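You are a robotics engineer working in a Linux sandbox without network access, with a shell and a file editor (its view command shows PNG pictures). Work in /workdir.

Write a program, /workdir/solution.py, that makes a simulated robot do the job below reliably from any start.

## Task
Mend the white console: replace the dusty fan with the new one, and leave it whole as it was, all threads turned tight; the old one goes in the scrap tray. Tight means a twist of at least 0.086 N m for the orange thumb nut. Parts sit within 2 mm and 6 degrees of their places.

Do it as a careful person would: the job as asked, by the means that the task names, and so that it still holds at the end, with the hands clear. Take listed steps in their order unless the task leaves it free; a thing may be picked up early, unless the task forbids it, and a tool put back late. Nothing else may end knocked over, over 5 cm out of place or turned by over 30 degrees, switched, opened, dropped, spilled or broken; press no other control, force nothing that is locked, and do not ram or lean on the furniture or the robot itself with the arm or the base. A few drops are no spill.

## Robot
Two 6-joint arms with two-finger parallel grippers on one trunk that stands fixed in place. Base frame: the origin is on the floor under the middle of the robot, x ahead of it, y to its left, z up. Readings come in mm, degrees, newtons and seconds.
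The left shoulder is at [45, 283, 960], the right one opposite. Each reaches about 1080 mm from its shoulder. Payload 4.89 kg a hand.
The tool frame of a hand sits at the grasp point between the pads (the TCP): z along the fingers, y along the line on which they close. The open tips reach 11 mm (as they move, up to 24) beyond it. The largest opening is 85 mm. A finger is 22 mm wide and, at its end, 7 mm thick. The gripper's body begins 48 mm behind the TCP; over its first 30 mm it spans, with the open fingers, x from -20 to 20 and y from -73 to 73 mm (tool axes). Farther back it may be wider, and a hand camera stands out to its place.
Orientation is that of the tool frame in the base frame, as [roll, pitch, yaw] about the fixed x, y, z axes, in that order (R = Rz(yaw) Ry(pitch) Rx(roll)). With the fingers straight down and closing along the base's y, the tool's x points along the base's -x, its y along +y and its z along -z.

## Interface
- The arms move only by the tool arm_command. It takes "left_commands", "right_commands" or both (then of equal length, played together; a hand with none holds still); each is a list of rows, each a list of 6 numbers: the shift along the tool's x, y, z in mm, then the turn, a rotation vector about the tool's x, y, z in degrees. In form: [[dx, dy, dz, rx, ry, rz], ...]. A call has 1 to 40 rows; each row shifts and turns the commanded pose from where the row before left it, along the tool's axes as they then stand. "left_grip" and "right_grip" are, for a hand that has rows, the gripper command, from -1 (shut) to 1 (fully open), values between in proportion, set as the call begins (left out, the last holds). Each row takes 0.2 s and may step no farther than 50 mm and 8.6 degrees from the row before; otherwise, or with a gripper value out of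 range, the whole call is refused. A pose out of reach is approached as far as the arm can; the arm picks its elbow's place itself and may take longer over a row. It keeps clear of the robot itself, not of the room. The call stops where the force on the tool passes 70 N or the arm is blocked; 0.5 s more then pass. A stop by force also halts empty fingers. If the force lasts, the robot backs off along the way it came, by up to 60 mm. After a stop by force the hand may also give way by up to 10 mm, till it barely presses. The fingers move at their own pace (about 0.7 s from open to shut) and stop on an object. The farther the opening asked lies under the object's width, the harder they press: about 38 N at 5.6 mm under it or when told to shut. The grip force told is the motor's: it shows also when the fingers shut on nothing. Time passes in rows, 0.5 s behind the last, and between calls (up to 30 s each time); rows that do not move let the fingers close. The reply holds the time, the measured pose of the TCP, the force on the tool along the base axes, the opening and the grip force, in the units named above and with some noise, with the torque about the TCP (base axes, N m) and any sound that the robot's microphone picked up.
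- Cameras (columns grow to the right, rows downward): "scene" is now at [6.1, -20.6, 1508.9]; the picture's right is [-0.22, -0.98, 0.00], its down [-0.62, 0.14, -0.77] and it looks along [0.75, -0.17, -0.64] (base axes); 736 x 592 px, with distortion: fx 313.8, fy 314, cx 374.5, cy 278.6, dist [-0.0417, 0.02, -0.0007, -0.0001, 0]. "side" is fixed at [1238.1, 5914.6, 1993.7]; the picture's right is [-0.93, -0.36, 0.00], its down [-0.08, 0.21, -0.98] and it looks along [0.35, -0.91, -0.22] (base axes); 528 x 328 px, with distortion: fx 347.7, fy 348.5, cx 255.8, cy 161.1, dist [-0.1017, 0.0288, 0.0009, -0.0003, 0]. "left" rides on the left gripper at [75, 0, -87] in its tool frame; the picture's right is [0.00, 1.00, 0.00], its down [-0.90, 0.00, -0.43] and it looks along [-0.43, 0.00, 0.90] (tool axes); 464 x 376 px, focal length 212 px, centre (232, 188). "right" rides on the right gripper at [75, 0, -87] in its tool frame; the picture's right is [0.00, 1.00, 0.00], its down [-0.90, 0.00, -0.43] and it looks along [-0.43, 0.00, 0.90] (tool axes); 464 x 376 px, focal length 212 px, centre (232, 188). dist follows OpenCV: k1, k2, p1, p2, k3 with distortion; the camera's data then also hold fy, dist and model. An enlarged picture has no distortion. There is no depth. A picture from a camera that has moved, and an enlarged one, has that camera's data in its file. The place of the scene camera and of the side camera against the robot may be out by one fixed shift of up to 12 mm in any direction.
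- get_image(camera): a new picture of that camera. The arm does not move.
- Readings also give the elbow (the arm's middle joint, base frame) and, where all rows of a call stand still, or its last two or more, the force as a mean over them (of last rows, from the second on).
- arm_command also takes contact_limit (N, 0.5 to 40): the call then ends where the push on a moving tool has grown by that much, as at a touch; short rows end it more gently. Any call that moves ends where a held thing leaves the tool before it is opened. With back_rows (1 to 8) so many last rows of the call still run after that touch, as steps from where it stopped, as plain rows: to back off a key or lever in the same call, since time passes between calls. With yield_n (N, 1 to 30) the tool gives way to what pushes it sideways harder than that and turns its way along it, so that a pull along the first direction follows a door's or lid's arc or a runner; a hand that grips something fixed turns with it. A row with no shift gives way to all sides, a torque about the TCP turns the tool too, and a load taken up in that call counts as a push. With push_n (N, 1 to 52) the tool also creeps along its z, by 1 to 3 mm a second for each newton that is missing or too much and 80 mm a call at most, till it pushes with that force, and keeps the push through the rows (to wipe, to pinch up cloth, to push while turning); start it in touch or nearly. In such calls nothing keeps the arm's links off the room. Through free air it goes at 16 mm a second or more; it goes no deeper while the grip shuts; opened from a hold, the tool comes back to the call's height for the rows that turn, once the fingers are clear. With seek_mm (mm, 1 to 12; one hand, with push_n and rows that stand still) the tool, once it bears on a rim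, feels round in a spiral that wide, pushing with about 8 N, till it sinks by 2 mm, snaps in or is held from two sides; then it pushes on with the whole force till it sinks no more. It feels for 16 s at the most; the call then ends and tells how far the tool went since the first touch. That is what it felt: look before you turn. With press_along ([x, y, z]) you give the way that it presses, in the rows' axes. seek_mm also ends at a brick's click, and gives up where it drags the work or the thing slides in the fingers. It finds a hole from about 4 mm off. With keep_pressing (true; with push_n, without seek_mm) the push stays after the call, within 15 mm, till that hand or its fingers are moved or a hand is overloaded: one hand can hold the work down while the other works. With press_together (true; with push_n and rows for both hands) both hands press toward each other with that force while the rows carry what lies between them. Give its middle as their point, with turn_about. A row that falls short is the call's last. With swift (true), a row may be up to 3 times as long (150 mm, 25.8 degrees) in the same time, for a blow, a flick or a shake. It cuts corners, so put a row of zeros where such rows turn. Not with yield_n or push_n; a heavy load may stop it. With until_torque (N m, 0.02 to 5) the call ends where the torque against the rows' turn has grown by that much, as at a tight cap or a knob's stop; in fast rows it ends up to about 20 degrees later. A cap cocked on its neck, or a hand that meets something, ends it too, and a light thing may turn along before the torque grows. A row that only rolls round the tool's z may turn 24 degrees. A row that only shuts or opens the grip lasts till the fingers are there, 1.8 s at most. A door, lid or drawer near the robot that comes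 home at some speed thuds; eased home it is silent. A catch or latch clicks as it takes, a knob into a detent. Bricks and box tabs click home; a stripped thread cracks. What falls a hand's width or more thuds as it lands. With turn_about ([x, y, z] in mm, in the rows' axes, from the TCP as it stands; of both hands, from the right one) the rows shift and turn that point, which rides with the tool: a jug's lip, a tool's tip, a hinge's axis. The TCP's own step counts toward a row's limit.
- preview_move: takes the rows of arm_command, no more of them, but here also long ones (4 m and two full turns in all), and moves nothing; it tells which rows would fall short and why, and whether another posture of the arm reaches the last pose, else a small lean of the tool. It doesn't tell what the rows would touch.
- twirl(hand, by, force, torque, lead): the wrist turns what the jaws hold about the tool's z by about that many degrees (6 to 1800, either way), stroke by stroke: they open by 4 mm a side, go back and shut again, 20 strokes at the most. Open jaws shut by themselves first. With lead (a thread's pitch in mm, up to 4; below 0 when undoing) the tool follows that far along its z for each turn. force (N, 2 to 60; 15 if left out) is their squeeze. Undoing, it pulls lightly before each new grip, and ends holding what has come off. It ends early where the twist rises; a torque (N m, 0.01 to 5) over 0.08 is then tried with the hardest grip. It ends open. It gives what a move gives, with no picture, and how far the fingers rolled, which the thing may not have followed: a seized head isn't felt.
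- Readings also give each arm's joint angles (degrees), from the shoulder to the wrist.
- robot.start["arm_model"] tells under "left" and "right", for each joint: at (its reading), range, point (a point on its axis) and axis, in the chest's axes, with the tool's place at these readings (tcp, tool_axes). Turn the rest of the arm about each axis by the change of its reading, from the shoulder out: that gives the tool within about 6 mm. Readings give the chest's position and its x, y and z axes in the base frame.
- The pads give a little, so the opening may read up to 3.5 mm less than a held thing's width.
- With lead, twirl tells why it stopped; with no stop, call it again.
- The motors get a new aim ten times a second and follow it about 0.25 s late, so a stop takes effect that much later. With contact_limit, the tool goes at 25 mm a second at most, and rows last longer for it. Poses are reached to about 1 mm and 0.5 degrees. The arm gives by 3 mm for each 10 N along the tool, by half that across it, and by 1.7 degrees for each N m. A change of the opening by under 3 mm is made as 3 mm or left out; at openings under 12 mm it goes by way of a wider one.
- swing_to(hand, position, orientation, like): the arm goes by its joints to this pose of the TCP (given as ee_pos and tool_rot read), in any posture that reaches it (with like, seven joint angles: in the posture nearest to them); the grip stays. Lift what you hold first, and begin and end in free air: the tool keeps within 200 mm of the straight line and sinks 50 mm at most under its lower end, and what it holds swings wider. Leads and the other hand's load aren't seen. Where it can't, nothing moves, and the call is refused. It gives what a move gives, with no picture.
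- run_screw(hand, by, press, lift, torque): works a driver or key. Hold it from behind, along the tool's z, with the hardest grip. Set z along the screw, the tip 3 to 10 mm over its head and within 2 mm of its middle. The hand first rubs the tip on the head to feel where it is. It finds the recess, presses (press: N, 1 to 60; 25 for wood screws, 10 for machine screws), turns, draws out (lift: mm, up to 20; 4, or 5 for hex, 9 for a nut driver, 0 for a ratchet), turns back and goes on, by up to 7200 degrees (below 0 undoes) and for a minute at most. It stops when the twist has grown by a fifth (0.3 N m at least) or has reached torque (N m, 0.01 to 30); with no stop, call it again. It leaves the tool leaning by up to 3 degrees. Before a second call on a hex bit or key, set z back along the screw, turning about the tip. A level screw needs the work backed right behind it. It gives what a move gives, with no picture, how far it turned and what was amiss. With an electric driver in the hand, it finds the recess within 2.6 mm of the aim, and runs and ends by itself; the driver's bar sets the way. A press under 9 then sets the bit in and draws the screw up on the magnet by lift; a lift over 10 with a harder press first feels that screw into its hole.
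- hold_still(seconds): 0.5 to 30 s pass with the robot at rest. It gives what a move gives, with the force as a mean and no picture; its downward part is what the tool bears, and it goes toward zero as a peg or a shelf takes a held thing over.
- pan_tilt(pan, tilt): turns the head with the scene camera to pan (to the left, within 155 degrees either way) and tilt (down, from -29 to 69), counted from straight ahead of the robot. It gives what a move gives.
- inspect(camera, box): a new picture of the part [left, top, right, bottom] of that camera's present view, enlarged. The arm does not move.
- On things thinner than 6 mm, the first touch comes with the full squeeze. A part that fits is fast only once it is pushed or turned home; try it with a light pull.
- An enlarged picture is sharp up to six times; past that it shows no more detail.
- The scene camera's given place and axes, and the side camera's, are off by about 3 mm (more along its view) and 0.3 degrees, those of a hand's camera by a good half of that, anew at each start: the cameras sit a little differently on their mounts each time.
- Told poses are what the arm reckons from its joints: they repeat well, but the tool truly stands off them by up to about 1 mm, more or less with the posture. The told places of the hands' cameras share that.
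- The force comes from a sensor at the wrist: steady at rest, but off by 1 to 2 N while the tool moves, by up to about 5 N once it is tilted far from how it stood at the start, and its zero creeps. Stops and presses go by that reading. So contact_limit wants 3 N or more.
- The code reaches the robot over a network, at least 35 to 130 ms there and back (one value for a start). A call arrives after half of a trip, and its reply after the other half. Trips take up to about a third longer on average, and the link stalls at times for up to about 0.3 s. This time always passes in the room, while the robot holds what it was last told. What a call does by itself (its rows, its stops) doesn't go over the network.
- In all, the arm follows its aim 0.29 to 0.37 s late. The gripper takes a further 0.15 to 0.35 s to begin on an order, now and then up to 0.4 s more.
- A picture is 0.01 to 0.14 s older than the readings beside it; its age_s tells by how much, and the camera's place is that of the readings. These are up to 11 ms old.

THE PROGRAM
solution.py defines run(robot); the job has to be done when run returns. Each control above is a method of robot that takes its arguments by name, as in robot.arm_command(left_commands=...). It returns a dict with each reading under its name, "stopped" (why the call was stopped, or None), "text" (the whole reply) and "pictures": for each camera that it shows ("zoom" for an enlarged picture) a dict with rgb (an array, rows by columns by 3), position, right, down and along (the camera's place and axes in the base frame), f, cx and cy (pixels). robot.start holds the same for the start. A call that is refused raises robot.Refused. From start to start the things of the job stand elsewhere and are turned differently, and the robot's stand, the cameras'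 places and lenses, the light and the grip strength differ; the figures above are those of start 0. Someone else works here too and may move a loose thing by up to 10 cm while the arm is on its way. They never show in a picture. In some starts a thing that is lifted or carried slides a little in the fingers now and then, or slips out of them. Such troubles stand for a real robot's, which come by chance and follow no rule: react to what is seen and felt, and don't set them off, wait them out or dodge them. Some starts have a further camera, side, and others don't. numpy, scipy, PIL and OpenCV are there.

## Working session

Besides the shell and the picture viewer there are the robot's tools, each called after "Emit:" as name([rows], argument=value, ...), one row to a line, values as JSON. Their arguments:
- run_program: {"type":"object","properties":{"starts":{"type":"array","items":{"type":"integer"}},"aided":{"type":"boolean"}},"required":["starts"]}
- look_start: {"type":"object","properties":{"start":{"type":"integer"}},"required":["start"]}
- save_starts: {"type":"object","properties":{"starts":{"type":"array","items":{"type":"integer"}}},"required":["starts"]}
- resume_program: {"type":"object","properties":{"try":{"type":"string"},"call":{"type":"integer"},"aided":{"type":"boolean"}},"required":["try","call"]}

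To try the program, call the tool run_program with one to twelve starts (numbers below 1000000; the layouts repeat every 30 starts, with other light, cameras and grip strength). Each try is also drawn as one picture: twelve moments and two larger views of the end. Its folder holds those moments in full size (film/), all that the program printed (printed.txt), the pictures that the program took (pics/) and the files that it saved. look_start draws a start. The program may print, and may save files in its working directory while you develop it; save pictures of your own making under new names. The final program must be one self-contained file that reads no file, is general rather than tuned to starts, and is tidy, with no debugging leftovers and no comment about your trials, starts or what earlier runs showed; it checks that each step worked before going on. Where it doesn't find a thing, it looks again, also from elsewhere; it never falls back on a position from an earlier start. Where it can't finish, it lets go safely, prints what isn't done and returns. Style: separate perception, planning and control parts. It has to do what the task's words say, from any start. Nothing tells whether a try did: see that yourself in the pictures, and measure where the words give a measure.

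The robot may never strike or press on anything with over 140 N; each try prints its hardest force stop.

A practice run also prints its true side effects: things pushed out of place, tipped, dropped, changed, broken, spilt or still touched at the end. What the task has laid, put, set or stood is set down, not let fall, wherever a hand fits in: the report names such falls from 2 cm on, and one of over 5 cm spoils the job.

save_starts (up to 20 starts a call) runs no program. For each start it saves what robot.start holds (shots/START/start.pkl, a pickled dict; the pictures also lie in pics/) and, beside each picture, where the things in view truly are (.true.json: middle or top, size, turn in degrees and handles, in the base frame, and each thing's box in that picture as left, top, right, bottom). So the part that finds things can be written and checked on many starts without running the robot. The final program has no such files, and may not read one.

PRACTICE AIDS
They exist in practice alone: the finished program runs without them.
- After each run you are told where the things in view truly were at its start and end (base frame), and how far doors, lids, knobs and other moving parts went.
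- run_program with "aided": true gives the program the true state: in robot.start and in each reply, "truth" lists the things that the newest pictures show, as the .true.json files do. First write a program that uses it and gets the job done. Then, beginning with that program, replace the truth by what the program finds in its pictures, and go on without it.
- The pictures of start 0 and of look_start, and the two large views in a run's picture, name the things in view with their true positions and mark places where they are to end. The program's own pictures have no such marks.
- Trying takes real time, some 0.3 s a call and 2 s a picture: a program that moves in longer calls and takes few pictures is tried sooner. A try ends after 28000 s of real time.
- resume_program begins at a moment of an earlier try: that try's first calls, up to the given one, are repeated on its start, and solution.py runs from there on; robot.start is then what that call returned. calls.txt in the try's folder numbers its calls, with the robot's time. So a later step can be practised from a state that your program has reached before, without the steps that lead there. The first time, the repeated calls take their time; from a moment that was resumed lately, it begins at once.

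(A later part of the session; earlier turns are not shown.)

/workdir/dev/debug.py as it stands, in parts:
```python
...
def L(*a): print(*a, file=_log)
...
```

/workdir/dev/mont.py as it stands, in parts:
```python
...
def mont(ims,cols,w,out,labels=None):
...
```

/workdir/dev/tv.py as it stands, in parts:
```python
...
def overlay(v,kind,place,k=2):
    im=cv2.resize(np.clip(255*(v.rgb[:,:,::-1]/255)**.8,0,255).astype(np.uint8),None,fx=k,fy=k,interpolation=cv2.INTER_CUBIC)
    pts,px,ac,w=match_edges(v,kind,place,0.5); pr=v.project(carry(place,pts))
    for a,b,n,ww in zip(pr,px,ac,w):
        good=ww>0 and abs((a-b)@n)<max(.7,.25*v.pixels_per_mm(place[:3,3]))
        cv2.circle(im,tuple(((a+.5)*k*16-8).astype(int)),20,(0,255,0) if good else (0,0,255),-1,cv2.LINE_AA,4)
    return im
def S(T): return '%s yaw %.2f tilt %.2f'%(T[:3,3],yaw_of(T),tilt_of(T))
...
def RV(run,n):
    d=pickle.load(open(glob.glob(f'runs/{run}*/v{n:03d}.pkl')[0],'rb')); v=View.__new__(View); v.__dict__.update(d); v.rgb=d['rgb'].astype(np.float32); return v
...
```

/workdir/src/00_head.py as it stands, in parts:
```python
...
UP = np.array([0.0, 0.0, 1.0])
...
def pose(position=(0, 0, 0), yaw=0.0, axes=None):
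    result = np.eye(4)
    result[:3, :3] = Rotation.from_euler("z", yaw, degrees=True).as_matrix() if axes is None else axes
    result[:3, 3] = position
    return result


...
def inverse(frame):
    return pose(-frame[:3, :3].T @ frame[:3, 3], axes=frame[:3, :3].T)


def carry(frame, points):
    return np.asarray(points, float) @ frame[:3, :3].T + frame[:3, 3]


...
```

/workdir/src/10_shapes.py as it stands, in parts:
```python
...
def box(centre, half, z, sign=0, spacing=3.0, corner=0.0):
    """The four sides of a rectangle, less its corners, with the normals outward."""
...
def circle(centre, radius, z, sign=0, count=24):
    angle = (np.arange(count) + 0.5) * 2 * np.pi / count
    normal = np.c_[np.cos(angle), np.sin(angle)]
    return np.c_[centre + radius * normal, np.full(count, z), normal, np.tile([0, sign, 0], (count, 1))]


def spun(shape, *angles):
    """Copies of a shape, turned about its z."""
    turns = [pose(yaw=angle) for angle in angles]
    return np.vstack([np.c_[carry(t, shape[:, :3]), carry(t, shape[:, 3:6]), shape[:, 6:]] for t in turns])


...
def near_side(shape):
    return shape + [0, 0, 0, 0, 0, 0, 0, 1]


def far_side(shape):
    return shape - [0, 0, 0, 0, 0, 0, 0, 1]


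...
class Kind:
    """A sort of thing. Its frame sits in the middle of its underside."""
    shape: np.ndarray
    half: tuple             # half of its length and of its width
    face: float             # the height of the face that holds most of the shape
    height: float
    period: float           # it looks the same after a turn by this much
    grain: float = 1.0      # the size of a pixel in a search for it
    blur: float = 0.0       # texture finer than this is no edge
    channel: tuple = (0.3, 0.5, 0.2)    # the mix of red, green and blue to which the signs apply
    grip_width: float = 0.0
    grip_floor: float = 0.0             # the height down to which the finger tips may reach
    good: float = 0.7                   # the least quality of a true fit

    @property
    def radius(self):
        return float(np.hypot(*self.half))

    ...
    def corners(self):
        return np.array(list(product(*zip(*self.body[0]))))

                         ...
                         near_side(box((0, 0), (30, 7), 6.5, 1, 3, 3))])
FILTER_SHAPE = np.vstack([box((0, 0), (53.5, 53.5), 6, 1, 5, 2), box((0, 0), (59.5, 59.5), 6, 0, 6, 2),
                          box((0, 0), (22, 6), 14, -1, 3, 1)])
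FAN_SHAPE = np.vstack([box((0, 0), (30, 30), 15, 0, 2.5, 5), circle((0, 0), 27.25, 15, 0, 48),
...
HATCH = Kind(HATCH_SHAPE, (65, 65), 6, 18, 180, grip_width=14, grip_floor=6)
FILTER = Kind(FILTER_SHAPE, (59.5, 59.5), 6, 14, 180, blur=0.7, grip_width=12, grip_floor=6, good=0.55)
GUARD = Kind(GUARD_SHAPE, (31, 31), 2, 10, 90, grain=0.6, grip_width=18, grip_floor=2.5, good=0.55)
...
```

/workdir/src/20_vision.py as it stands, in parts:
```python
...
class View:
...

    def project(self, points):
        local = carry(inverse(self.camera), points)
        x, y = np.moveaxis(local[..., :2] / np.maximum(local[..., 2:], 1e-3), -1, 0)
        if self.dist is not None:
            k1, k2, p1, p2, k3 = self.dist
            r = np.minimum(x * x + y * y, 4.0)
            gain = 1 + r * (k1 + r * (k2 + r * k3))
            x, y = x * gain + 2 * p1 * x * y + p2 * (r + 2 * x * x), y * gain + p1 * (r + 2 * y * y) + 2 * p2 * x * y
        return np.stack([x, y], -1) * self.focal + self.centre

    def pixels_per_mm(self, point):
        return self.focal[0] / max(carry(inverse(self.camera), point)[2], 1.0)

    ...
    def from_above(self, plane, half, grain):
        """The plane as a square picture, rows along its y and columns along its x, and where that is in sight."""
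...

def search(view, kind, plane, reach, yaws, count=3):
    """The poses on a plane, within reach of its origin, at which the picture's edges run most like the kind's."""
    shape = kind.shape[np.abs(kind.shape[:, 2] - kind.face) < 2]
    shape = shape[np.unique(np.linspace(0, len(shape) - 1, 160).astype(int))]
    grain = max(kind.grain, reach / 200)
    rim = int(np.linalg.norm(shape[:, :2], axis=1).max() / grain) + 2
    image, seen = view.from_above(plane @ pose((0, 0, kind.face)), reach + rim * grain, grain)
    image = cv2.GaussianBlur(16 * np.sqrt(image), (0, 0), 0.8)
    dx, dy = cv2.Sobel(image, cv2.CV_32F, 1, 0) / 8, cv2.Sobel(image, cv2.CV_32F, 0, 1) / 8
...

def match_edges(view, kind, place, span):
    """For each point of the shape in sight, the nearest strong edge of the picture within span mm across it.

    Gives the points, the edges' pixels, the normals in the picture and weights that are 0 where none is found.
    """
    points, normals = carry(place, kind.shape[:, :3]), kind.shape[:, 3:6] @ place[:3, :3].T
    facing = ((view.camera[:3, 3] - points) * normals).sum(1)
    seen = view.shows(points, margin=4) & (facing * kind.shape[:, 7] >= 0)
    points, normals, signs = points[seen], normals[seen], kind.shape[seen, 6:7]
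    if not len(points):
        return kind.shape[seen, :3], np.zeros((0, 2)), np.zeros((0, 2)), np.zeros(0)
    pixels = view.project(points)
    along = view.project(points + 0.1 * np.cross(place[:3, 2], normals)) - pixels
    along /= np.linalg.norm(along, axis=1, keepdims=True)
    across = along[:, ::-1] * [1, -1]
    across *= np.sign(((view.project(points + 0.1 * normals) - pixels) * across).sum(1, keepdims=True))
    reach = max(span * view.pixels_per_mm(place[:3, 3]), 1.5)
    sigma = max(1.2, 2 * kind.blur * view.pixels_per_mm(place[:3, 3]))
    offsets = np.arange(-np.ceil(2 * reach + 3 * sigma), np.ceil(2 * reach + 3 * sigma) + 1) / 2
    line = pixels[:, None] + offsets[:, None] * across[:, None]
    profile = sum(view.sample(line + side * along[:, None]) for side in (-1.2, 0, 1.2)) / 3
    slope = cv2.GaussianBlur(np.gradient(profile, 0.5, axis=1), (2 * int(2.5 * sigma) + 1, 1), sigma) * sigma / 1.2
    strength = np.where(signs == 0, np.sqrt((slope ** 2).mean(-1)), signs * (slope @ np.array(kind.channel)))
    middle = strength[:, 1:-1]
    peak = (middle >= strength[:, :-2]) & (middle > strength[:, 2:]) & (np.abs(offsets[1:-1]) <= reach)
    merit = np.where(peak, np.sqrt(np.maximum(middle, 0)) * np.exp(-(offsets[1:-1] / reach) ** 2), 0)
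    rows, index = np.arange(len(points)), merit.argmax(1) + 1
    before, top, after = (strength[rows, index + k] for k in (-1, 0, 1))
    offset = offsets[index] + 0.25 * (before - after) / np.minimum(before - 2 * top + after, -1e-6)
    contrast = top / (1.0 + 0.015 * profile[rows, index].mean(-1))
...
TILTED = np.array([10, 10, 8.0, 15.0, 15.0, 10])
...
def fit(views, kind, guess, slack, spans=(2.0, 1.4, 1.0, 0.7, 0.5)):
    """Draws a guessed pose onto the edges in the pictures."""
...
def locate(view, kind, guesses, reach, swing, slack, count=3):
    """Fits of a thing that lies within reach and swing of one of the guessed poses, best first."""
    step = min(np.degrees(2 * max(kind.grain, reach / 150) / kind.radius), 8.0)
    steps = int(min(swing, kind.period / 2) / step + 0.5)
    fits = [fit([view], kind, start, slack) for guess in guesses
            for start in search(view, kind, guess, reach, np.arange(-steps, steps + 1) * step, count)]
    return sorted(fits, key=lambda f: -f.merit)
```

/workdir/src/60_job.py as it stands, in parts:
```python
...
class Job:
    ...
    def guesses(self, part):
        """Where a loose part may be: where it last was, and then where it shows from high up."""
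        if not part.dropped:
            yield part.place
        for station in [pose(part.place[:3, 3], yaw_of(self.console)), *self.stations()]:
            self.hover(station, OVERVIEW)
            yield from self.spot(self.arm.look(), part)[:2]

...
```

```bash
cd /workdir && python3 - <<'E'
import re
p='src/10_shapes.py'; s=open(p).read()
s=s.replace("    blur: float = 0.0       # texture finer than this is no edge\n","    mesh: float = 0.0       # the pitch of a mesh of bright wires on it, which are no edges\n")
s=s.replace('''FILTER_SHAPE = np.vstack([box((0, 0), (53.5, 53.5), 6, 1, 5, 2), box((0, 0), (59.5, 59.5), 6, 0, 6, 2),
                          box((0, 0), (22, 6), 14, -1, 3, 1)])''','''FILTER_SHAPE = np.vstack([box((0, 0), (53.5, 53.5), 6, 1, 5, 2), box((0, 0), (22, 6), 14, -1, 2, 1),
                          far_side(box((0, 0), (59.5, 59.5), 6, 0, 8, 2)),
                          near_side(box((0, 0), (59.5, 59.5), 0, 0, 8, 2))])''')
s=s.replace("blur=0.7,","mesh=2.2,")
open(p,'w').write(s)

p='src/20_vision.py'; s=open(p).read()
s=s.replace('''    def project(self, points):''','''    def without_mesh(self, pitch, place):
        """The same view less the bright wires of a mesh at this place."""
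        view, size = copy(self), 2 * int(pitch / 2 * self.pixels_per_mm(place[:3, 3])) + 1
        view.rgb = cv2.morphologyEx(self.rgb, cv2.MORPH_OPEN, np.ones((min(size, 15),) * 2))
        return view

    def project(self, points):''')
a=s.index('def search('); b=s.index('def match_edges')
s=s[:a]+'''def thinned(shape, count):
    return shape[np.unique(np.linspace(0, len(shape) - 1, count).astype(int))]


def edge_likeness(image, seen, kind):
    """How much (up to 1) each pixel looks like an edge, without and with a sign, for normals in 16 directions."""
    image = cv2.GaussianBlur(16 * np.sqrt(image), (0, 0), 0.8)
    dx, dy = cv2.Sobel(image, cv2.CV_32F, 1, 0) / 8, cv2.Sobel(image, cv2.CV_32F, 0, 1) / 8
    channel = np.array(kind.channel, np.float32)
    gx, gy = dx @ channel, dy @ channel
    xx, xy, yy = (dx * dx).mean(-1), (dx * dy).mean(-1), (dy * dy).mean(-1)
    angle = np.arange(16, dtype=np.float32)[:, None, None] * np.pi / 8
    c, s = np.cos(angle), np.sin(angle)
    likeness = np.stack([(c * c * xx + 2 * c * s * xy + s * s * yy) / (xx + yy + 4),
                         np.maximum((c * gx + s * gy) / np.sqrt(gx * gx + gy * gy + 4), 0)])
    return np.where(seen, likeness * likeness * likeness, np.float32(0.2))


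def direction_index(x, y, sign):
    return (np.rint(np.arctan2(y, x) * (8 / np.pi)).astype(int) + 8 * (sign < 0)) % 16


def search(view, kind, plane, reach, yaws, count=3):
    """The poses on a plane, within reach of its origin, at which the picture's edges run most like the kind's."""
    shape = thinned(kind.shape[np.abs(kind.shape[:, 2] - kind.face) < 2], 160)
    grain = max(kind.grain, reach / 200)
    rim = int(np.linalg.norm(shape[:, :2], axis=1).max() / grain) + 2
    likeness = edge_likeness(*view.from_above(plane @ pose((0, 0, kind.face)), reach + rim * grain, grain), kind)
    size = likeness.shape[-1] - 2 * rim
    best, best_yaw = np.full((size, size), -1.0, np.float32), np.zeros((size, size))
    for yaw in yaws:
        score = np.zeros((size, size), np.float32)
        x, y, _, nx, ny, _, sign, _ = spun(shape, yaw).T
        columns, rows = rim + np.rint(np.array([x, y]) / grain).astype(int)
        for signed, index, row, column in zip(np.abs(sign).astype(int), direction_index(nx, ny, sign), rows, columns):
            score += likeness[signed, index, row:row + size, column:column + size]
        best_yaw[score > best] = yaw
        best = np.maximum(best, score)
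    found = []
    for _ in range(count):
        row, column = np.unravel_index(best.argmax(), best.shape)
        if best[row, column] < 0:
            break
        x, y = (np.array([column, row]) - (size - 1) / 2) * grain
        found.append(plane @ pose((x, y, 0), best_yaw[row, column]))
        cv2.circle(best, (int(column), int(row)), int(4 / grain), -1.0, -1)
    return found


class TiltedSearch:
    """A search for a thing that may have come to rest at any tilt, round the origin of a level plane.

    Many poses are tried at random and the best ones are improved step by step, at first on smeared edges.
    """

    def __init__(self, view, kind, plane, reach):
        self.kind, self.plane, self.reach, self.grain = kind, plane, reach, 1.5 * kind.grain
        self.shape = thinned(kind.shape[kind.shape[:, 7] <= 0], 48).astype(np.float32)
        self.eye = carry(inverse(plane), view.camera[:3, 3]).astype(np.float32)
        self.sharp = edge_likeness(*view.from_above(plane, reach + 1.5 * kind.radius, self.grain), kind)
        self.random = np.random.default_rng(0)

    def smeared(self, span):
        kernel = np.ones((2 * round(span / self.grain) + 1,) * 2)
        return np.array([[cv2.GaussianBlur(cv2.dilate(layer, kernel), (3, 3), 0.6) for layer in layers]
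                         for layers in self.sharp])

    def scores(self, likeness, positions, axes):
        rows = axes.astype(np.float32).transpose(1, 0, 2)
        x, y, z = rows @ self.shape[:, :3].T + (positions - self.eye).T[..., None].astype(np.float32)
        dx, dy, dz = rows @ np.cross(UP, self.shape[:, 3:6]).T.astype(np.float32)
        last, sign = likeness.shape[-1] - 1, self.shape[:, 6]
        column, row = (np.clip((eye - ray / z * self.eye[2]) / self.grain + last / 2 + 0.5, 0, last).astype(int)
                       for eye, ray in zip(self.eye, (x, y)))
        index = direction_index(y * dz - dy * z, dx * z - x * dz, sign)
        return likeness[np.abs(sign).astype(int), index, row, column].mean(-1)

    def best(self, likeness, positions, axes):
        """The score, the position and the axes of the best of the poses."""
        scores = self.scores(likeness, positions, axes)
        return scores.max(), positions[scores.argmax()], axes[scores.argmax()]

    def run(self, floor_at, count=8):
        """The likeliest poses. floor_at gives the lowest and the highest level on which the thing may stand."""
        span, size = self.kind.radius / 14, 3000
        lean = self.random.uniform(-50, 50, (size, 3)) * [1, 1, 0]
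        axes = (Rotation.from_rotvec(lean, degrees=True)
                * Rotation.from_rotvec(np.outer(self.random.uniform(-np.pi, np.pi, size), UP))).as_matrix()
        depth = -(axes[:, 2] @ self.kind.corners.T).min(1)
        likeness, leads = self.smeared(span), []
        for cell in product(np.arange(-self.reach, self.reach + 1, 2.5 * span), repeat=2):
            low, high = np.array(floor_at(self.plane @ pose((*cell, 0)))) - self.plane[2, 3]
            positions = self.random.uniform((-span, -span, low), (span, span, high), (size, 3)) + (*cell, 0)
            leads.append(self.best(likeness, positions + np.outer(depth, UP), axes))
        for step, kept in zip(span * np.array([0.7, 0.5, 0.35, 0.25, 0.15, 0.1]), (120, 80, 60, 40, 30, 20)):
            likeness = self.smeared(step)
            shifts = self.random.normal(0, step, (size // 3, 3)) * [1, 1, 2]
            spread = step / self.kind.radius * np.array([3, 3, 1])
            turns = Rotation.from_rotvec(self.random.normal(0, spread, shifts.shape)).as_matrix()
            leads = [self.best(likeness, position + shifts, axes @ turns)
                     for _, position, axes in sorted(leads, key=lambda lead: -lead[0])[:kept]]
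        leads.sort(key=lambda lead: -lead[0])
        return [self.plane @ pose(position, axes=axes) for _, position, axes in leads]


'''+s[b:]
s=s.replace('''    sigma = max(1.2, 2 * kind.blur * view.pixels_per_mm(place[:3, 3]))
    offsets = np.arange(-np.ceil(2 * reach + 3 * sigma), np.ceil(2 * reach + 3 * sigma) + 1) / 2
''','''    offsets = np.arange(-np.ceil(2 * reach + 3.6), np.ceil(2 * reach + 3.6) + 1) / 2
''')
s=s.replace("(2 * int(2.5 * sigma) + 1, 1), sigma) * sigma / 1.2","(7, 1), 1.2)")
s=s.replace('''    step = min(np.degrees(2 * max(kind.grain''','''    view = view.without_mesh(kind.mesh, guesses[0])
    step = min(np.degrees(2 * max(kind.grain''')
open(p,'w').write(s)
E
cat > dev/t1.py <<'E'
exec(open('dev/tv.py').read())
def floor_at(c):
    def f(p):
        q=(inverse(c)@p)[:2,3]
        return c[2,3]+np.array((-18,0) if (np.abs(q)<(125,90)).all() else (-78,-60))
    return f
ims=[];L=[]
for n in (10,13,15,20,23):
    v=RV('020_start0',n); c=v.console; t=time.process_time()
    plane=c@pose((-225,3,-30))
    ps=TiltedSearch(v,FILTER,plane,120).run(floor_at(c)); t1=time.process_time()-t
    fs=sorted((fit([v],FILTER,p,TILTED,spans=(3,2,1.4,1,.7,.5)) for p in ps),key=lambda f:-f.merit)
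    print(n,'%.1fs %.1fs'%(t1,time.process_time()-t),S(inverse(c)@ps[0]),'|',S(inverse(c)@fs[0].place),[round(f.merit,2) for f in fs])
    ims.append(overlay(v,FILTER,fs[0].place)); L.append(str(n))
mont(ims,3,620,'dev/t.png',L)
E
python3 dev/t1.py
```

```text
10 1.1s 1.3s [-178.95   -5.4   -24.16] yaw -26.69 tilt 22.27 | [-178.89   -5.61  -25.92] yaw -29.56 tilt 28.55 [0.97, 0.97, 0.97, 0.97, 0.97, 0.97, 0.7, 0.57, 0.55, 0.51, 0.48, 0.44, 0.44, 0.42, 0.36, 0.36, 0.33, 0.3, 0.28, 0.27]
13 0.9s 1.1s [-177.75   -6.21  -30.51] yaw -29.56 tilt 27.69 | [-178.3    -5.56  -26.17] yaw -29.59 tilt 28.88 [0.97, 0.97, 0.97, 0.97, 0.97, 0.97, 0.97, 0.97, 0.64, 0.58, 0.5, 0.45, 0.44, 0.38, 0.36, 0.3, 0.29, 0.26, 0.24, 0.24]
15 0.9s 1.1s [-180.93   -5.    -24.35] yaw -28.73 tilt 25.87 | [-179.63   -4.96  -25.44] yaw -29.27 tilt 28.33 [0.96, 0.96, 0.96, 0.96, 0.96, 0.96, 0.96, 0.96, 0.96, 0.96, 0.62, 0.61, 0.59, 0.58, 0.57, 0.52, 0.52, 0.48, 0.33, 0.2]
20 0.9s 1.1s [-181.48   -3.64  -23.53] yaw 151.07 tilt 27.91 | [-179.14   -5.08  -26.47] yaw 150.46 tilt 28.51 [0.98, 0.98, 0.98, 0.98, 0.98, 0.98, 0.98, 0.98, 0.98, 0.98, 0.98, 0.85, 0.77, 0.6, 0.59, 0.57, 0.57, 0.46, 0.24, 0.15]
23 0.9s 1.1s [-109.71  -31.42   29.06] yaw 75.51 tilt 69.62 | [-133.46   -2.44  -67.28] yaw 89.05 tilt 43.07 [0.5, 0.43, 0.43, 0.41, 0.41, 0.41, 0.39, 0.39, 0.36, 0.35, 0.33, 0.32, 0.29, 0.29, 0.27, 0.22, 0.22, 0.21, 0.2, 0.2]
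```

```bash
cd /workdir && wc -l src/*.py && cat src/00_head.py src/10_shapes.py
```

```text
   87 src/00_head.py
  141 src/10_shapes.py
  312 src/20_vision.py
  117 src/30_spot.py
  150 src/40_plan.py
  133 src/50_arm.py
  465 src/60_job.py
 1405 total
"""Replace the dusty fan of the white console.

From the top down the console holds a hatch, a dust filter, two thumb nuts, a wire guard and the fan,
which sits on two studs. The right hand takes these out one by one, lays them on free spots, puts the
old fan in the scrap tray, and builds the stack up again round the new fan.

Lengths are in mm and angles in degrees. A pose is a 4 x 4 matrix in the base frame.
"""
from copy import copy
from dataclasses import dataclass
from itertools import product

import cv2
import numpy as np
from scipy.spatial.transform import Rotation

UP = np.array([0.0, 0.0, 1.0])


# ======================================================================================================
# Poses
# ======================================================================================================

def pose(position=(0, 0, 0), yaw=0.0, axes=None):
    result = np.eye(4)
    result[:3, :3] = Rotation.from_euler("z", yaw, degrees=True).as_matrix() if axes is None else axes
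    result[:3, 3] = position
    return result


def twist(step):
    """The pose of a shift and a rotation vector, six numbers in all."""
    return pose(step[:3], axes=Rotation.from_rotvec(step[3:], degrees=True).as_matrix())


def untwist(frame):
    return np.r_[frame[:3, 3], Rotation.from_matrix(frame[:3, :3]).as_rotvec(degrees=True)]


def inverse(frame):
    return pose(-frame[:3, :3].T @ frame[:3, 3], axes=frame[:3, :3].T)


def carry(frame, points):
    return np.asarray(points, float) @ frame[:3, :3].T + frame[:3, 3]


def raised(frame, height):
    return pose(frame[:3, 3] + height * UP, axes=frame[:3, :3])


def at_height(frame, z):
    return raised(frame, z - frame[2, 3])


def yaw_of(frame):
    return float(np.degrees(np.arctan2(frame[1, 0], frame[0, 0])))


def tilt_of(frame):
    """How far the frame's z stands from the vertical, up or down."""
    return float(np.degrees(np.arccos(min(1.0, abs(frame[2, 2])))))


def levelled(frame):
    return pose(frame[:3, 3], yaw_of(frame))


def trued(frame):
    """The pose, levelled if it is tilted by no more than a measurement may be out."""
    return levelled(frame) if tilt_of(frame) < 2 else frame


def apart(a, b):
    """The distance of two poses, seen from above."""
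    return float(np.linalg.norm(a[:2, 3] - b[:2, 3]))


def wrap(angle, period=360.0):
    return (angle + period / 2) % period - period / 2


def turned_near(frame, yaw, period):
    """The pose, among those that look alike every period degrees, whose yaw is nearest to the given one."""
    return frame @ pose(yaw=period * round(wrap(yaw - yaw_of(frame)) / period))


# ======================================================================================================
# Perception: what the things look like
# ======================================================================================================
# A shape is a set of points on a thing's edges, one row each: position (3), the normal in the plane of
# the edge (3), a sign (1 if the normal points to the brighter side, -1 to the darker, 0 if unknown) and
# a side (1 if the edge shows only where its normal points toward the camera, -1 only away from it).

def edge(start, end, z, sign=0, spacing=3.0):
    """A straight edge. Its normal points to the right of the way from start to end."""
    start, end = np.array(start, float), np.array(end, float)
    length = np.linalg.norm(end - start)
    count = max(1, round(length / spacing))
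    way = (end - start) / length
    xy = start + np.outer((np.arange(count) + 0.5) / count * length, way)
    return np.c_[xy, np.tile([z, way[1], -way[0], 0.0, sign, 0], (count, 1))]


def box(centre, half, z, sign=0, spacing=3.0, corner=0.0):
    """The four sides of a rectangle, less its corners, with the normals outward."""
    (x, y), (a, b) = centre, half
    c, d = a - corner, b - corner
    return np.vstack([edge((x - c, y - b), (x + c, y - b), z, sign, spacing),
                      edge((x + a, y - d), (x + a, y + d), z, sign, spacing),
                      edge((x + c, y + b), (x - c, y + b), z, sign, spacing),
                      edge((x - a, y + d), (x - a, y - d), z, sign, spacing)])


def circle(centre, radius, z, sign=0, count=24):
    angle = (np.arange(count) + 0.5) * 2 * np.pi / count
    normal = np.c_[np.cos(angle), np.sin(angle)]
    return np.c_[centre + radius * normal, np.full(count, z), normal, np.tile([0, sign, 0], (count, 1))]


def spun(shape, *angles):
    """Copies of a shape, turned about its z."""
    turns = [pose(yaw=angle) for angle in angles]
    return np.vstack([np.c_[carry(t, shape[:, :3]), carry(t, shape[:, 3:6]), shape[:, 6:]] for t in turns])


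def lifted(shape, height):
    return shape + [0, 0, height, 0, 0, 0, 0, 0]


def near_side(shape):
    return shape + [0, 0, 0, 0, 0, 0, 0, 1]


def far_side(shape):
    return shape - [0, 0, 0, 0, 0, 0, 0, 1]


@dataclass(eq=False)
class Kind:
    """A sort of thing. Its frame sits in the middle of its underside."""
    shape: np.ndarray
    half: tuple             # half of its length and of its width
    face: float             # the height of the face that holds most of the shape
    height: float
    period: float           # it looks the same after a turn by this much
    grain: float = 1.0      # the size of a pixel in a search for it
    mesh: float = 0.0       # the pitch of a mesh of bright wires on it, which are no edges
    channel: tuple = (0.3, 0.5, 0.2)    # the mix of red, green and blue to which the signs apply
    grip_width: float = 0.0
    grip_floor: float = 0.0             # the height down to which the finger tips may reach
    good: float = 0.7                   # the least quality of a true fit

    @property
    def radius(self):
        return float(np.hypot(*self.half))

    @property
    def body(self):
        """A box round the thing, with its low and its high corner."""
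        return np.array([[(-self.half[0], -self.half[1], 0), (*self.half, self.face)]], float)

    @property
    def corners(self):
        return np.array(list(product(*zip(*self.body[0]))))

    def surround(self, place, margin):
        """The corners of a box that is a margin wider than the thing at this place."""
        return carry(place, self.corners + margin * np.sign(self.corners * [1, 1, 0]))


STUD_PITCH = 25.0           # the studs stand this far from the middle along both of the console's axes
QUARTERS = (0, 90, 180, 270)

CONSOLE_VENTS = spun(np.vstack([box((80 + 6 * i, 0), (1.0, 70), 0, 1, 10, 0.5) for i in range(6)]), 0, 180)
HATCH_VENTS = spun(np.vstack([box((0, 18 + 6 * i), (52, 1.2), 6, 1, 8, 0.7) for i in range(7)]), 0, 180)
HATCH_SHAPE = np.vstack([HATCH_VENTS, far_side(box((0, 0), (29.6, 6.7), 17, 1, 3, 3)),
                         near_side(box((0, 0), (30, 7), 6.5, 1, 3, 3))])
FILTER_SHAPE = np.vstack([box((0, 0), (53.5, 53.5), 6, 1, 5, 2), box((0, 0), (22, 6), 14, -1, 2, 1),
                          far_side(box((0, 0), (59.5, 59.5), 6, 0, 8, 2)),
                          near_side(box((0, 0), (59.5, 59.5), 0, 0, 8, 2))])
FAN_SHAPE = np.vstack([box((0, 0), (30, 30), 15, 0, 2.5, 5), circle((0, 0), 27.25, 15, 0, 48),
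                       spun(circle((25, 25), 2.5, 15, 1, 10), *QUARTERS), circle((0, 0), 8.5, 14, 0, 24),
                       near_side(box((0, 0), (30, 30), 0, 0, 2.5, 5))])
GUARD_SHAPE = np.vstack([spun(np.vstack([box((25, 25), (6, 6), 2, 0, 1.5, 3), circle((25, 25), 2.5, 2, 0, 10)]),
                              *QUARTERS),
                         spun(np.vstack([edge((12, 1.5), (27, 1.5), 2, 0, 2), edge((12, -1.5), (27, -1.5), 2, 0, 2)]),
                              45, 135, 225, 315),
                         *[circle((0, 0), r + side, 1.85, 0, 20) for r in (15, 21, 27) for side in (-0.6, 0.4)],
                         circle((0, 0), 9, 9.5, 0, 32)])
NUT_SHAPE = np.vstack([circle((0, 0), 8.0, 10, -1, 48), circle((0, 0), 2.2, 10, 1, 16),
                       near_side(circle((0, 0), 7.9, 1.8, -1, 48))])
TRAY_SHAPE = box((0, 0), (57.5, 52.5), 25, -1, 4, 10)

HATCH = Kind(HATCH_SHAPE, (65, 65), 6, 18, 180, grip_width=14, grip_floor=6)
FILTER = Kind(FILTER_SHAPE, (59.5, 59.5), 6, 14, 180, mesh=2.2, grip_width=12, grip_floor=6, good=0.55)
GUARD = Kind(GUARD_SHAPE, (31, 31), 2, 10, 90, grain=0.6, grip_width=18, grip_floor=2.5, good=0.55)
FAN = Kind(FAN_SHAPE, (30, 30), 15, 15, 90, grain=0.8, grip_width=60, grip_floor=3, good=0.55)
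NUT = Kind(NUT_SHAPE, (8, 8), 10, 10, 1, grain=0.6, channel=(1.0, -0.4, -0.6), grip_width=16, grip_floor=0.3,
           good=0.55)
TRAY = Kind(TRAY_SHAPE, (57.5, 52.5), 25, 25, 180, grain=1.5, channel=(1.0, -0.6, -0.4), good=0.55)

# The console's frame sits in the middle of its top, with x along its length. Heights count from there.
CONSOLE = Kind(np.vstack([CONSOLE_VENTS, box((0, 0), (65.5, 65.5), 0, 1, 5, 3)]), (125, 90), 0, 0, 180)
CLOSED_CONSOLE = Kind(np.vstack([CONSOLE_VENTS, lifted(HATCH_SHAPE, -6)]), (125, 90), 0, 12, 180)
HATCH_SEAT, FILTER_SEAT, NUT_SEAT, GUARD_SEAT, FAN_SEAT = -6.0, -18.0, -25.0, -27.0, -42.0
STUD_TOP, BOARD_TOP, BENCH_TOP = -17.0, -68.0, -78.0
TRAY_FLOOR = 4.0
WELL_EDGES = np.vstack([box((0, 0), (half, half), z)[:, :3] for half, z in ((65.5, 0), (60, -6), (52, -18))])
CONSOLE_BODY = np.array([[(-128, -93, -68), (128, 93, 1)]], float)


def tip_reach(opening):
    """How far the finger tips stand out beyond the TCP."""
    return float(np.interp(opening, [0, 14, 26, 40, 60, 70, 85], [24.2, 24.4, 23.8, 22.2, 18.8, 16.1, 11.0]))


def gripper_boxes(opening):
    """The hand as boxes in the tool frame, each with its low and its high corner."""
    inner, tip = opening / 2, tip_reach(opening)
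    finger = [[(-11.5, inner, tip - 39), (11.5, inner + 8, tip)],
              [(-8, inner + 6, tip - 50), (8, inner + 15, tip - 14)],
              [(-14, inner + 5, tip - 55), (14, inner + 26, tip - 31)],
              [(-20, min(inner + 2, 30), -75), (20, min(inner + 40, 73), tip - 42)]]
    other = [[(low[0], -high[1], low[2]), (high[0], -low[1], high[2])] for low, high in finger]
    return np.array(finger + other + [[(-30, -42, -150), (30, 42, -62)]], float)
```

```bash
cd /workdir && cat src/20_vision.py
```

```text
# ======================================================================================================
# Perception: pictures and fits
# ======================================================================================================

def camera_pose(picture):
    axes = np.column_stack([picture["right"], picture["down"], picture["along"]])
    return pose(picture["position"], axes=Rotation.from_matrix(axes).as_matrix())


def ray_hits_boxes(eye, points, boxes):
    """Which of the points lie behind one of the boxes, seen from the eye."""
    way = points - eye
    way[np.abs(way) < 1e-9] = 1e-9
    hit = np.zeros(points.shape[:-1], bool)
    for low, high in boxes:
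        a, b = (low - eye) / way, (high - eye) / way
        enter, leave = np.minimum(a, b).max(-1), np.maximum(a, b).min(-1)
        hit |= (enter < leave) & (enter < 1) & (leave > 0)
    return hit


class View:
    """A picture with its camera's pose. For a hand's camera, also where the hand stands in its way."""

    def __init__(self, picture, camera=None, tool=None, opening=85.0, balance=1.0):
        self.rgb = (np.asarray(picture["rgb"]) * balance).astype(np.float32)
        self.camera = camera_pose(picture) if camera is None else camera
        self.focal = np.array([picture["f"], picture.get("fy", picture["f"])], float)
        self.centre = np.array([picture["cx"], picture["cy"]], float) - 0.5
        self.dist = picture.get("dist")
        self.tool, self.opening = tool, opening
        self.screens = []   # further things in the way, as a pose and boxes in it

    def behind(self, *screens):
        """The same view with these things in the way."""
        view = copy(self)
        view.screens = list(screens)
        return view

    def without_mesh(self, pitch, place):
        """The same view less the bright wires of a mesh at this place."""
        view, size = copy(self), 2 * int(pitch / 2 * self.pixels_per_mm(place[:3, 3])) + 1
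        view.rgb = cv2.morphologyEx(self.rgb, cv2.MORPH_OPEN, np.ones((min(size, 15),) * 2))
        return view

    def project(self, points):
        local = carry(inverse(self.camera), points)
        x, y = np.moveaxis(local[..., :2] / np.maximum(local[..., 2:], 1e-3), -1, 0)
        if self.dist is not None:
            k1, k2, p1, p2, k3 = self.dist
            r = np.minimum(x * x + y * y, 4.0)
            gain = 1 + r * (k1 + r * (k2 + r * k3))
            x, y = x * gain + 2 * p1 * x * y + p2 * (r + 2 * x * x), y * gain + p1 * (r + 2 * y * y) + 2 * p2 * x * y
        return np.stack([x, y], -1) * self.focal + self.centre

    def pixels_per_mm(self, point):
        return self.focal[0] / max(carry(inverse(self.camera), point)[2], 1.0)

    def pixels_apart(self, a, b):
        return float(np.linalg.norm(self.project(a[:3, 3]) - self.project(b[:3, 3])))

    def shows(self, points, margin=2):
        pixels = self.project(points)
        seen = ((pixels >= margin) & (pixels <= np.array(self.rgb.shape[1::-1]) - 1 - margin)).all(-1)
        hand = [] if self.tool is None else [(self.tool, gripper_boxes(self.opening))]
        for frame, boxes in hand + self.screens:
            back = inverse(frame)
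            seen &= ~ray_hits_boxes(carry(back, self.camera[:3, 3]), carry(back, points), boxes)
        return seen

    def box_round(self, points):
        """A part of the picture that holds the points, of the picture's own shape and a sixth of its size at least."""
        size = np.array(self.rgb.shape[1::-1])
        pixels = np.clip(self.project(points), 0, size)
        half = size / 2 * np.clip((np.ptp(pixels, axis=0) / size).max(), 1 / 6, 1)
        middle = np.clip((pixels.min(0) + pixels.max(0)) / 2, half, size - half)
        return [int(value) for value in np.r_[middle - half, middle + half]]

    def sample(self, pixels):
        pixels = np.clip(pixels, -1e4, 1e4).astype(np.float32)
        return cv2.remap(self.rgb, pixels[..., 0], pixels[..., 1], cv2.INTER_LINEAR, borderMode=cv2.BORDER_REPLICATE)

    def colours(self, points):
        """The colours of those of the points that are in sight."""
        return self.sample(self.project(points)[None])[0][self.shows(points)]

    def from_above(self, plane, half, grain):
        """The plane as a square picture, rows along its y and columns along its x, and where that is in sight."""
        steps = np.arange(-round(half / grain), round(half / grain) + 1) * grain
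        points = carry(plane, np.stack([*np.meshgrid(steps, steps), np.zeros((len(steps),) * 2)], -1))
        stride = max(1, len(steps) // 100)
        seen = self.shows(points[::stride, ::stride]).astype(np.uint8)
        seen = cv2.erode(cv2.resize(seen, points.shape[:2], interpolation=cv2.INTER_NEAREST), np.ones((3, 3)))
        return self.sample(self.project(points)), seen > 0


def thinned(shape, count):
    return shape[np.unique(np.linspace(0, len(shape) - 1, count).astype(int))]


def edge_likeness(image, seen, kind):
    """How much (up to 1) each pixel looks like an edge, without and with a sign, for normals in 16 directions."""
    image = cv2.GaussianBlur(16 * np.sqrt(image), (0, 0), 0.8)
    dx, dy = cv2.Sobel(image, cv2.CV_32F, 1, 0) / 8, cv2.Sobel(image, cv2.CV_32F, 0, 1) / 8
    channel = np.array(kind.channel, np.float32)
    gx, gy = dx @ channel, dy @ channel
    xx, xy, yy = (dx * dx).mean(-1), (dx * dy).mean(-1), (dy * dy).mean(-1)
    angle = np.arange(16, dtype=np.float32)[:, None, None] * np.pi / 8
    c, s = np.cos(angle), np.sin(angle)
    likeness = np.stack([(c * c * xx + 2 * c * s * xy + s * s * yy) / (xx + yy + 4),
                         np.maximum((c * gx + s * gy) / np.sqrt(gx * gx + gy * gy + 4), 0)])
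    return np.where(seen, likeness * likeness * likeness, np.float32(0.2))


def direction_index(x, y, sign):
    return (np.rint(np.arctan2(y, x) * (8 / np.pi)).astype(int) + 8 * (sign < 0)) % 16


def search(view, kind, plane, reach, yaws, count=3):
    """The poses on a plane, within reach of its origin, at which the picture's edges run most like the kind's."""
    shape = thinned(kind.shape[np.abs(kind.shape[:, 2] - kind.face) < 2], 160)
    grain = max(kind.grain, reach / 200)
    rim = int(np.linalg.norm(shape[:, :2], axis=1).max() / grain) + 2
    likeness = edge_likeness(*view.from_above(plane @ pose((0, 0, kind.face)), reach + rim * grain, grain), kind)
    size = likeness.shape[-1] - 2 * rim
    best, best_yaw = np.full((size, size), -1.0, np.float32), np.zeros((size, size))
    for yaw in yaws:
        score = np.zeros((size, size), np.float32)
        x, y, _, nx, ny, _, sign, _ = spun(shape, yaw).T
        columns, rows = rim + np.rint(np.array([x, y]) / grain).astype(int)
        for signed, index, row, column in zip(np.abs(sign).astype(int), direction_index(nx, ny, sign), rows, columns):
            score += likeness[signed, index, row:row + size, column:column + size]
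        best_yaw[score > best] = yaw
        best = np.maximum(best, score)
    found = []
    for _ in range(count):
        row, column = np.unravel_index(best.argmax(), best.shape)
        if best[row, column] < 0:
            break
        x, y = (np.array([column, row]) - (size - 1) / 2) * grain
        found.append(plane @ pose((x, y, 0), best_yaw[row, column]))
        cv2.circle(best, (int(column), int(row)), int(4 / grain), -1.0, -1)
    return found


class TiltedSearch:
    """A search for a thing that may have come to rest at any tilt, round the origin of a level plane.

    Many poses are tried at random and the best ones are improved step by step, at first on smeared edges.
    """

    def __init__(self, view, kind, plane, reach):
        self.kind, self.plane, self.reach, self.grain = kind, plane, reach, 1.5 * kind.grain
        self.shape = thinned(kind.shape[kind.shape[:, 7] <= 0], 48).astype(np.float32)
        self.eye = carry(inverse(plane), view.camera[:3, 3]).astype(np.float32)
        self.sharp = edge_likeness(*view.from_above(plane, reach + 1.5 * kind.radius, self.grain), kind)
        self.random = np.random.default_rng(0)

    def smeared(self, span):
        kernel = np.ones((2 * round(span / self.grain) + 1,) * 2)
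        return np.array([[cv2.GaussianBlur(cv2.dilate(layer, kernel), (3, 3), 0.6) for layer in layers]
                         for layers in self.sharp])

    def scores(self, likeness, positions, axes):
        rows = axes.astype(np.float32).transpose(1, 0, 2)
        x, y, z = rows @ self.shape[:, :3].T + (positions - self.eye).T[..., None].astype(np.float32)
        dx, dy, dz = rows @ np.cross(UP, self.shape[:, 3:6]).T.astype(np.float32)
        last, sign = likeness.shape[-1] - 1, self.shape[:, 6]
        column, row = (np.clip((eye - ray / z * self.eye[2]) / self.grain + last / 2 + 0.5, 0, last).astype(int)
                       for eye, ray in zip(self.eye, (x, y)))
        index = direction_index(y * dz - dy * z, dx * z - x * dz, sign)
        return likeness[np.abs(sign).astype(int), index, row, column].mean(-1)

    def best(self, likeness, positions, axes):
        """The score, the position and the axes of the best of the poses."""
        scores = self.scores(likeness, positions, axes)
        return scores.max(), positions[scores.argmax()], axes[scores.argmax()]

    def run(self, floor_at, count=8):
        """The likeliest poses. floor_at gives the lowest and the highest level on which the thing may stand."""
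        span, size = self.kind.radius / 14, 3000
        lean = self.random.uniform(-50, 50, (size, 3)) * [1, 1, 0]
        axes = (Rotation.from_rotvec(lean, degrees=True)
                * Rotation.from_rotvec(np.outer(self.random.uniform(-np.pi, np.pi, size), UP))).as_matrix()
        depth = -(axes[:, 2] @ self.kind.corners.T).min(1)
        likeness, leads = self.smeared(span), []
        for cell in product(np.arange(-self.reach, self.reach + 1, 2.5 * span), repeat=2):
            low, high = np.array(floor_at(self.plane @ pose((*cell, 0)))) - self.plane[2, 3]
            positions = self.random.uniform((-span, -span, low), (span, span, high), (size, 3)) + (*cell, 0)
            leads.append(self.best(likeness, positions + np.outer(depth, UP), axes))
        for step, kept in zip(span * np.array([0.7, 0.5, 0.35, 0.25, 0.15, 0.1]), (120, 80, 60, 40, 30, 20)):
            likeness = self.smeared(step)
            shifts = self.random.normal(0, step, (size // 3, 3)) * [1, 1, 2]
            spread = step / self.kind.radius * np.array([3, 3, 1])
            turns = Rotation.from_rotvec(self.random.normal(0, spread, shifts.shape)).as_matrix()
            leads = [self.best(likeness, position + shifts, axes @ turns)
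                     for _, position, axes in sorted(leads, key=lambda lead: -lead[0])[:kept]]
        leads.sort(key=lambda lead: -lead[0])
        return [self.plane @ pose(position, axes=axes) for _, position, axes in leads]


def match_edges(view, kind, place, span):
    """For each point of the shape in sight, the nearest strong edge of the picture within span mm across it.

    Gives the points, the edges' pixels, the normals in the picture and weights that are 0 where none is found.
    """
    points, normals = carry(place, kind.shape[:, :3]), kind.shape[:, 3:6] @ place[:3, :3].T
    facing = ((view.camera[:3, 3] - points) * normals).sum(1)
    seen = view.shows(points, margin=4) & (facing * kind.shape[:, 7] >= 0)
    points, normals, signs = points[seen], normals[seen], kind.shape[seen, 6:7]
    if not len(points):
        return kind.shape[seen, :3], np.zeros((0, 2)), np.zeros((0, 2)), np.zeros(0)
    pixels = view.project(points)
    along = view.project(points + 0.1 * np.cross(place[:3, 2], normals)) - pixels
    along /= np.linalg.norm(along, axis=1, keepdims=True)
    across = along[:, ::-1] * [1, -1]
    across *= np.sign(((view.project(points + 0.1 * normals) - pixels) * across).sum(1, keepdims=True))
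    reach = max(span * view.pixels_per_mm(place[:3, 3]), 1.5)
    offsets = np.arange(-np.ceil(2 * reach + 3.6), np.ceil(2 * reach + 3.6) + 1) / 2
    line = pixels[:, None] + offsets[:, None] * across[:, None]
    profile = sum(view.sample(line + side * along[:, None]) for side in (-1.2, 0, 1.2)) / 3
    slope = cv2.GaussianBlur(np.gradient(profile, 0.5, axis=1), (7, 1), 1.2)
    strength = np.where(signs == 0, np.sqrt((slope ** 2).mean(-1)), signs * (slope @ np.array(kind.channel)))
    middle = strength[:, 1:-1]
    peak = (middle >= strength[:, :-2]) & (middle > strength[:, 2:]) & (np.abs(offsets[1:-1]) <= reach)
    merit = np.where(peak, np.sqrt(np.maximum(middle, 0)) * np.exp(-(offsets[1:-1] / reach) ** 2), 0)
    rows, index = np.arange(len(points)), merit.argmax(1) + 1
    before, top, after = (strength[rows, index + k] for k in (-1, 0, 1))
    offset = offsets[index] + 0.25 * (before - after) / np.minimum(before - 2 * top + after, -1e-6)
    contrast = top / (1.0 + 0.015 * profile[rows, index].mean(-1))
    weights = np.where(merit.max(1) > 0, np.clip(contrast - 0.6, 0, 2) / 2, 0)
    return kind.shape[seen, :3], pixels + np.clip(offset, -reach, reach)[:, None] * across, across, weights


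def solve(misfit, state, slack, rounds=3):
    """Robust least squares. misfit gives residuals and weights; slack is how far each unknown may stray from 0."""
    for _ in range(rounds):
        residual, weights = misfit(state)
        if weights.sum() < 5:
            break
        jacobian = np.column_stack([(misfit(state + 1e-3 * unit)[0] - residual) / 1e-3 for unit in np.eye(len(state))])
        scale = max(1.5 * np.median(np.abs(residual[weights > 0])), 0.25)
        weights = weights * np.maximum(1 - (residual / (3.5 * scale)) ** 2, 0) ** 2 / (2 * scale) ** 2
        normal = jacobian.T @ (weights[:, None] * jacobian) + np.diag(1 / slack ** 2)
        state = state - np.linalg.solve(normal, jacobian.T @ (weights * residual) + state / slack ** 2)
    return state


def edge_misfit(views, matches, place):
    residuals = [((view.project(carry(place, points)) - pixels) * across).sum(1)
                 for view, (points, pixels, across, _) in zip(views, matches)]
    return np.concatenate(residuals), np.concatenate([match[3] for match in matches])


@dataclass
class Fit:
    place: np.ndarray
    quality: float      # the share of the points in sight that lie on an edge
    seen: float         # the share of the points that are in sight

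    @property
    def merit(self):
        return self.quality * min(1.0, self.seen / 0.25)


LYING = np.array([10, 10, 0.05, 0.05, 0.05, 10])    # the slack of a thing on a known face
FREE = np.array([10, 10, 5.0, 5.0, 5.0, 10])
TILTED = np.array([10, 10, 8.0, 15.0, 15.0, 10])
HELD = np.array([10, 10, 3.0, 0.3, 3.0, 10])        # between the pads it can tilt about its y alone


def fit(views, kind, guess, slack, spans=(2.0, 1.4, 1.0, 0.7, 0.5)):
    """Draws a guessed pose onto the edges in the pictures."""
    state = np.zeros(6)
    for span in spans:
        matches = [match_edges(view, kind, guess @ twist(state), span) for view in views]
        state = solve(lambda s: edge_misfit(views, matches, guess @ twist(s)), state, slack)
    place = guess @ twist(state)
    residual, weights = edge_misfit(views, matches, place)
    near = max(0.7, 0.25 * views[0].pixels_per_mm(place[:3, 3]))
    quality = (np.minimum(2 * weights, 1) * (np.abs(residual) < near)).sum() / max(len(weights), 1)
    return Fit(place, float(quality), len(weights) / len(views) / len(kind.shape))


def calibrate(views, places, top):
    """The error of the camera's told pose, as a pose in the camera's frame, and the console's true pose.

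    The views show the closed console at different turns of the wrist, places are its poses as each view
    has them, and top is the height of its top as felt by the fingers.
    """
    told = [view.camera for view in views]
    console = at_height(levelled(places[0]), top)
    slack = np.array([3, 3, 3, 0.25, 0.25, 0.25, 10, 10, 0.02, 0.1, 0.1, 5])

    def placed(state):
        for view, camera in zip(views, told):
            view.camera = camera @ twist(state[:6])
        return console @ twist(state[6:])

    matches = [match_edges(view, CLOSED_CONSOLE, place, 0.6) for view, place in zip(views, places)]
    state = solve(lambda s: edge_misfit(views, matches, placed(s)), np.zeros(12), slack, rounds=15)
    return twist(state[:6]), placed(state)


def locate(view, kind, guesses, reach, swing, slack, count=3):
    """Fits of a thing that lies within reach and swing of one of the guessed poses, best first."""
    view = view.without_mesh(kind.mesh, guesses[0])
    step = min(np.degrees(2 * max(kind.grain, reach / 150) / kind.radius), 8.0)
    steps = int(min(swing, kind.period / 2) / step + 0.5)
    fits = [fit([view], kind, start, slack) for guess in guesses
            for start in search(view, kind, guess, reach, np.arange(-steps, steps + 1) * step, count)]
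    return sorted(fits, key=lambda f: -f.merit)
```

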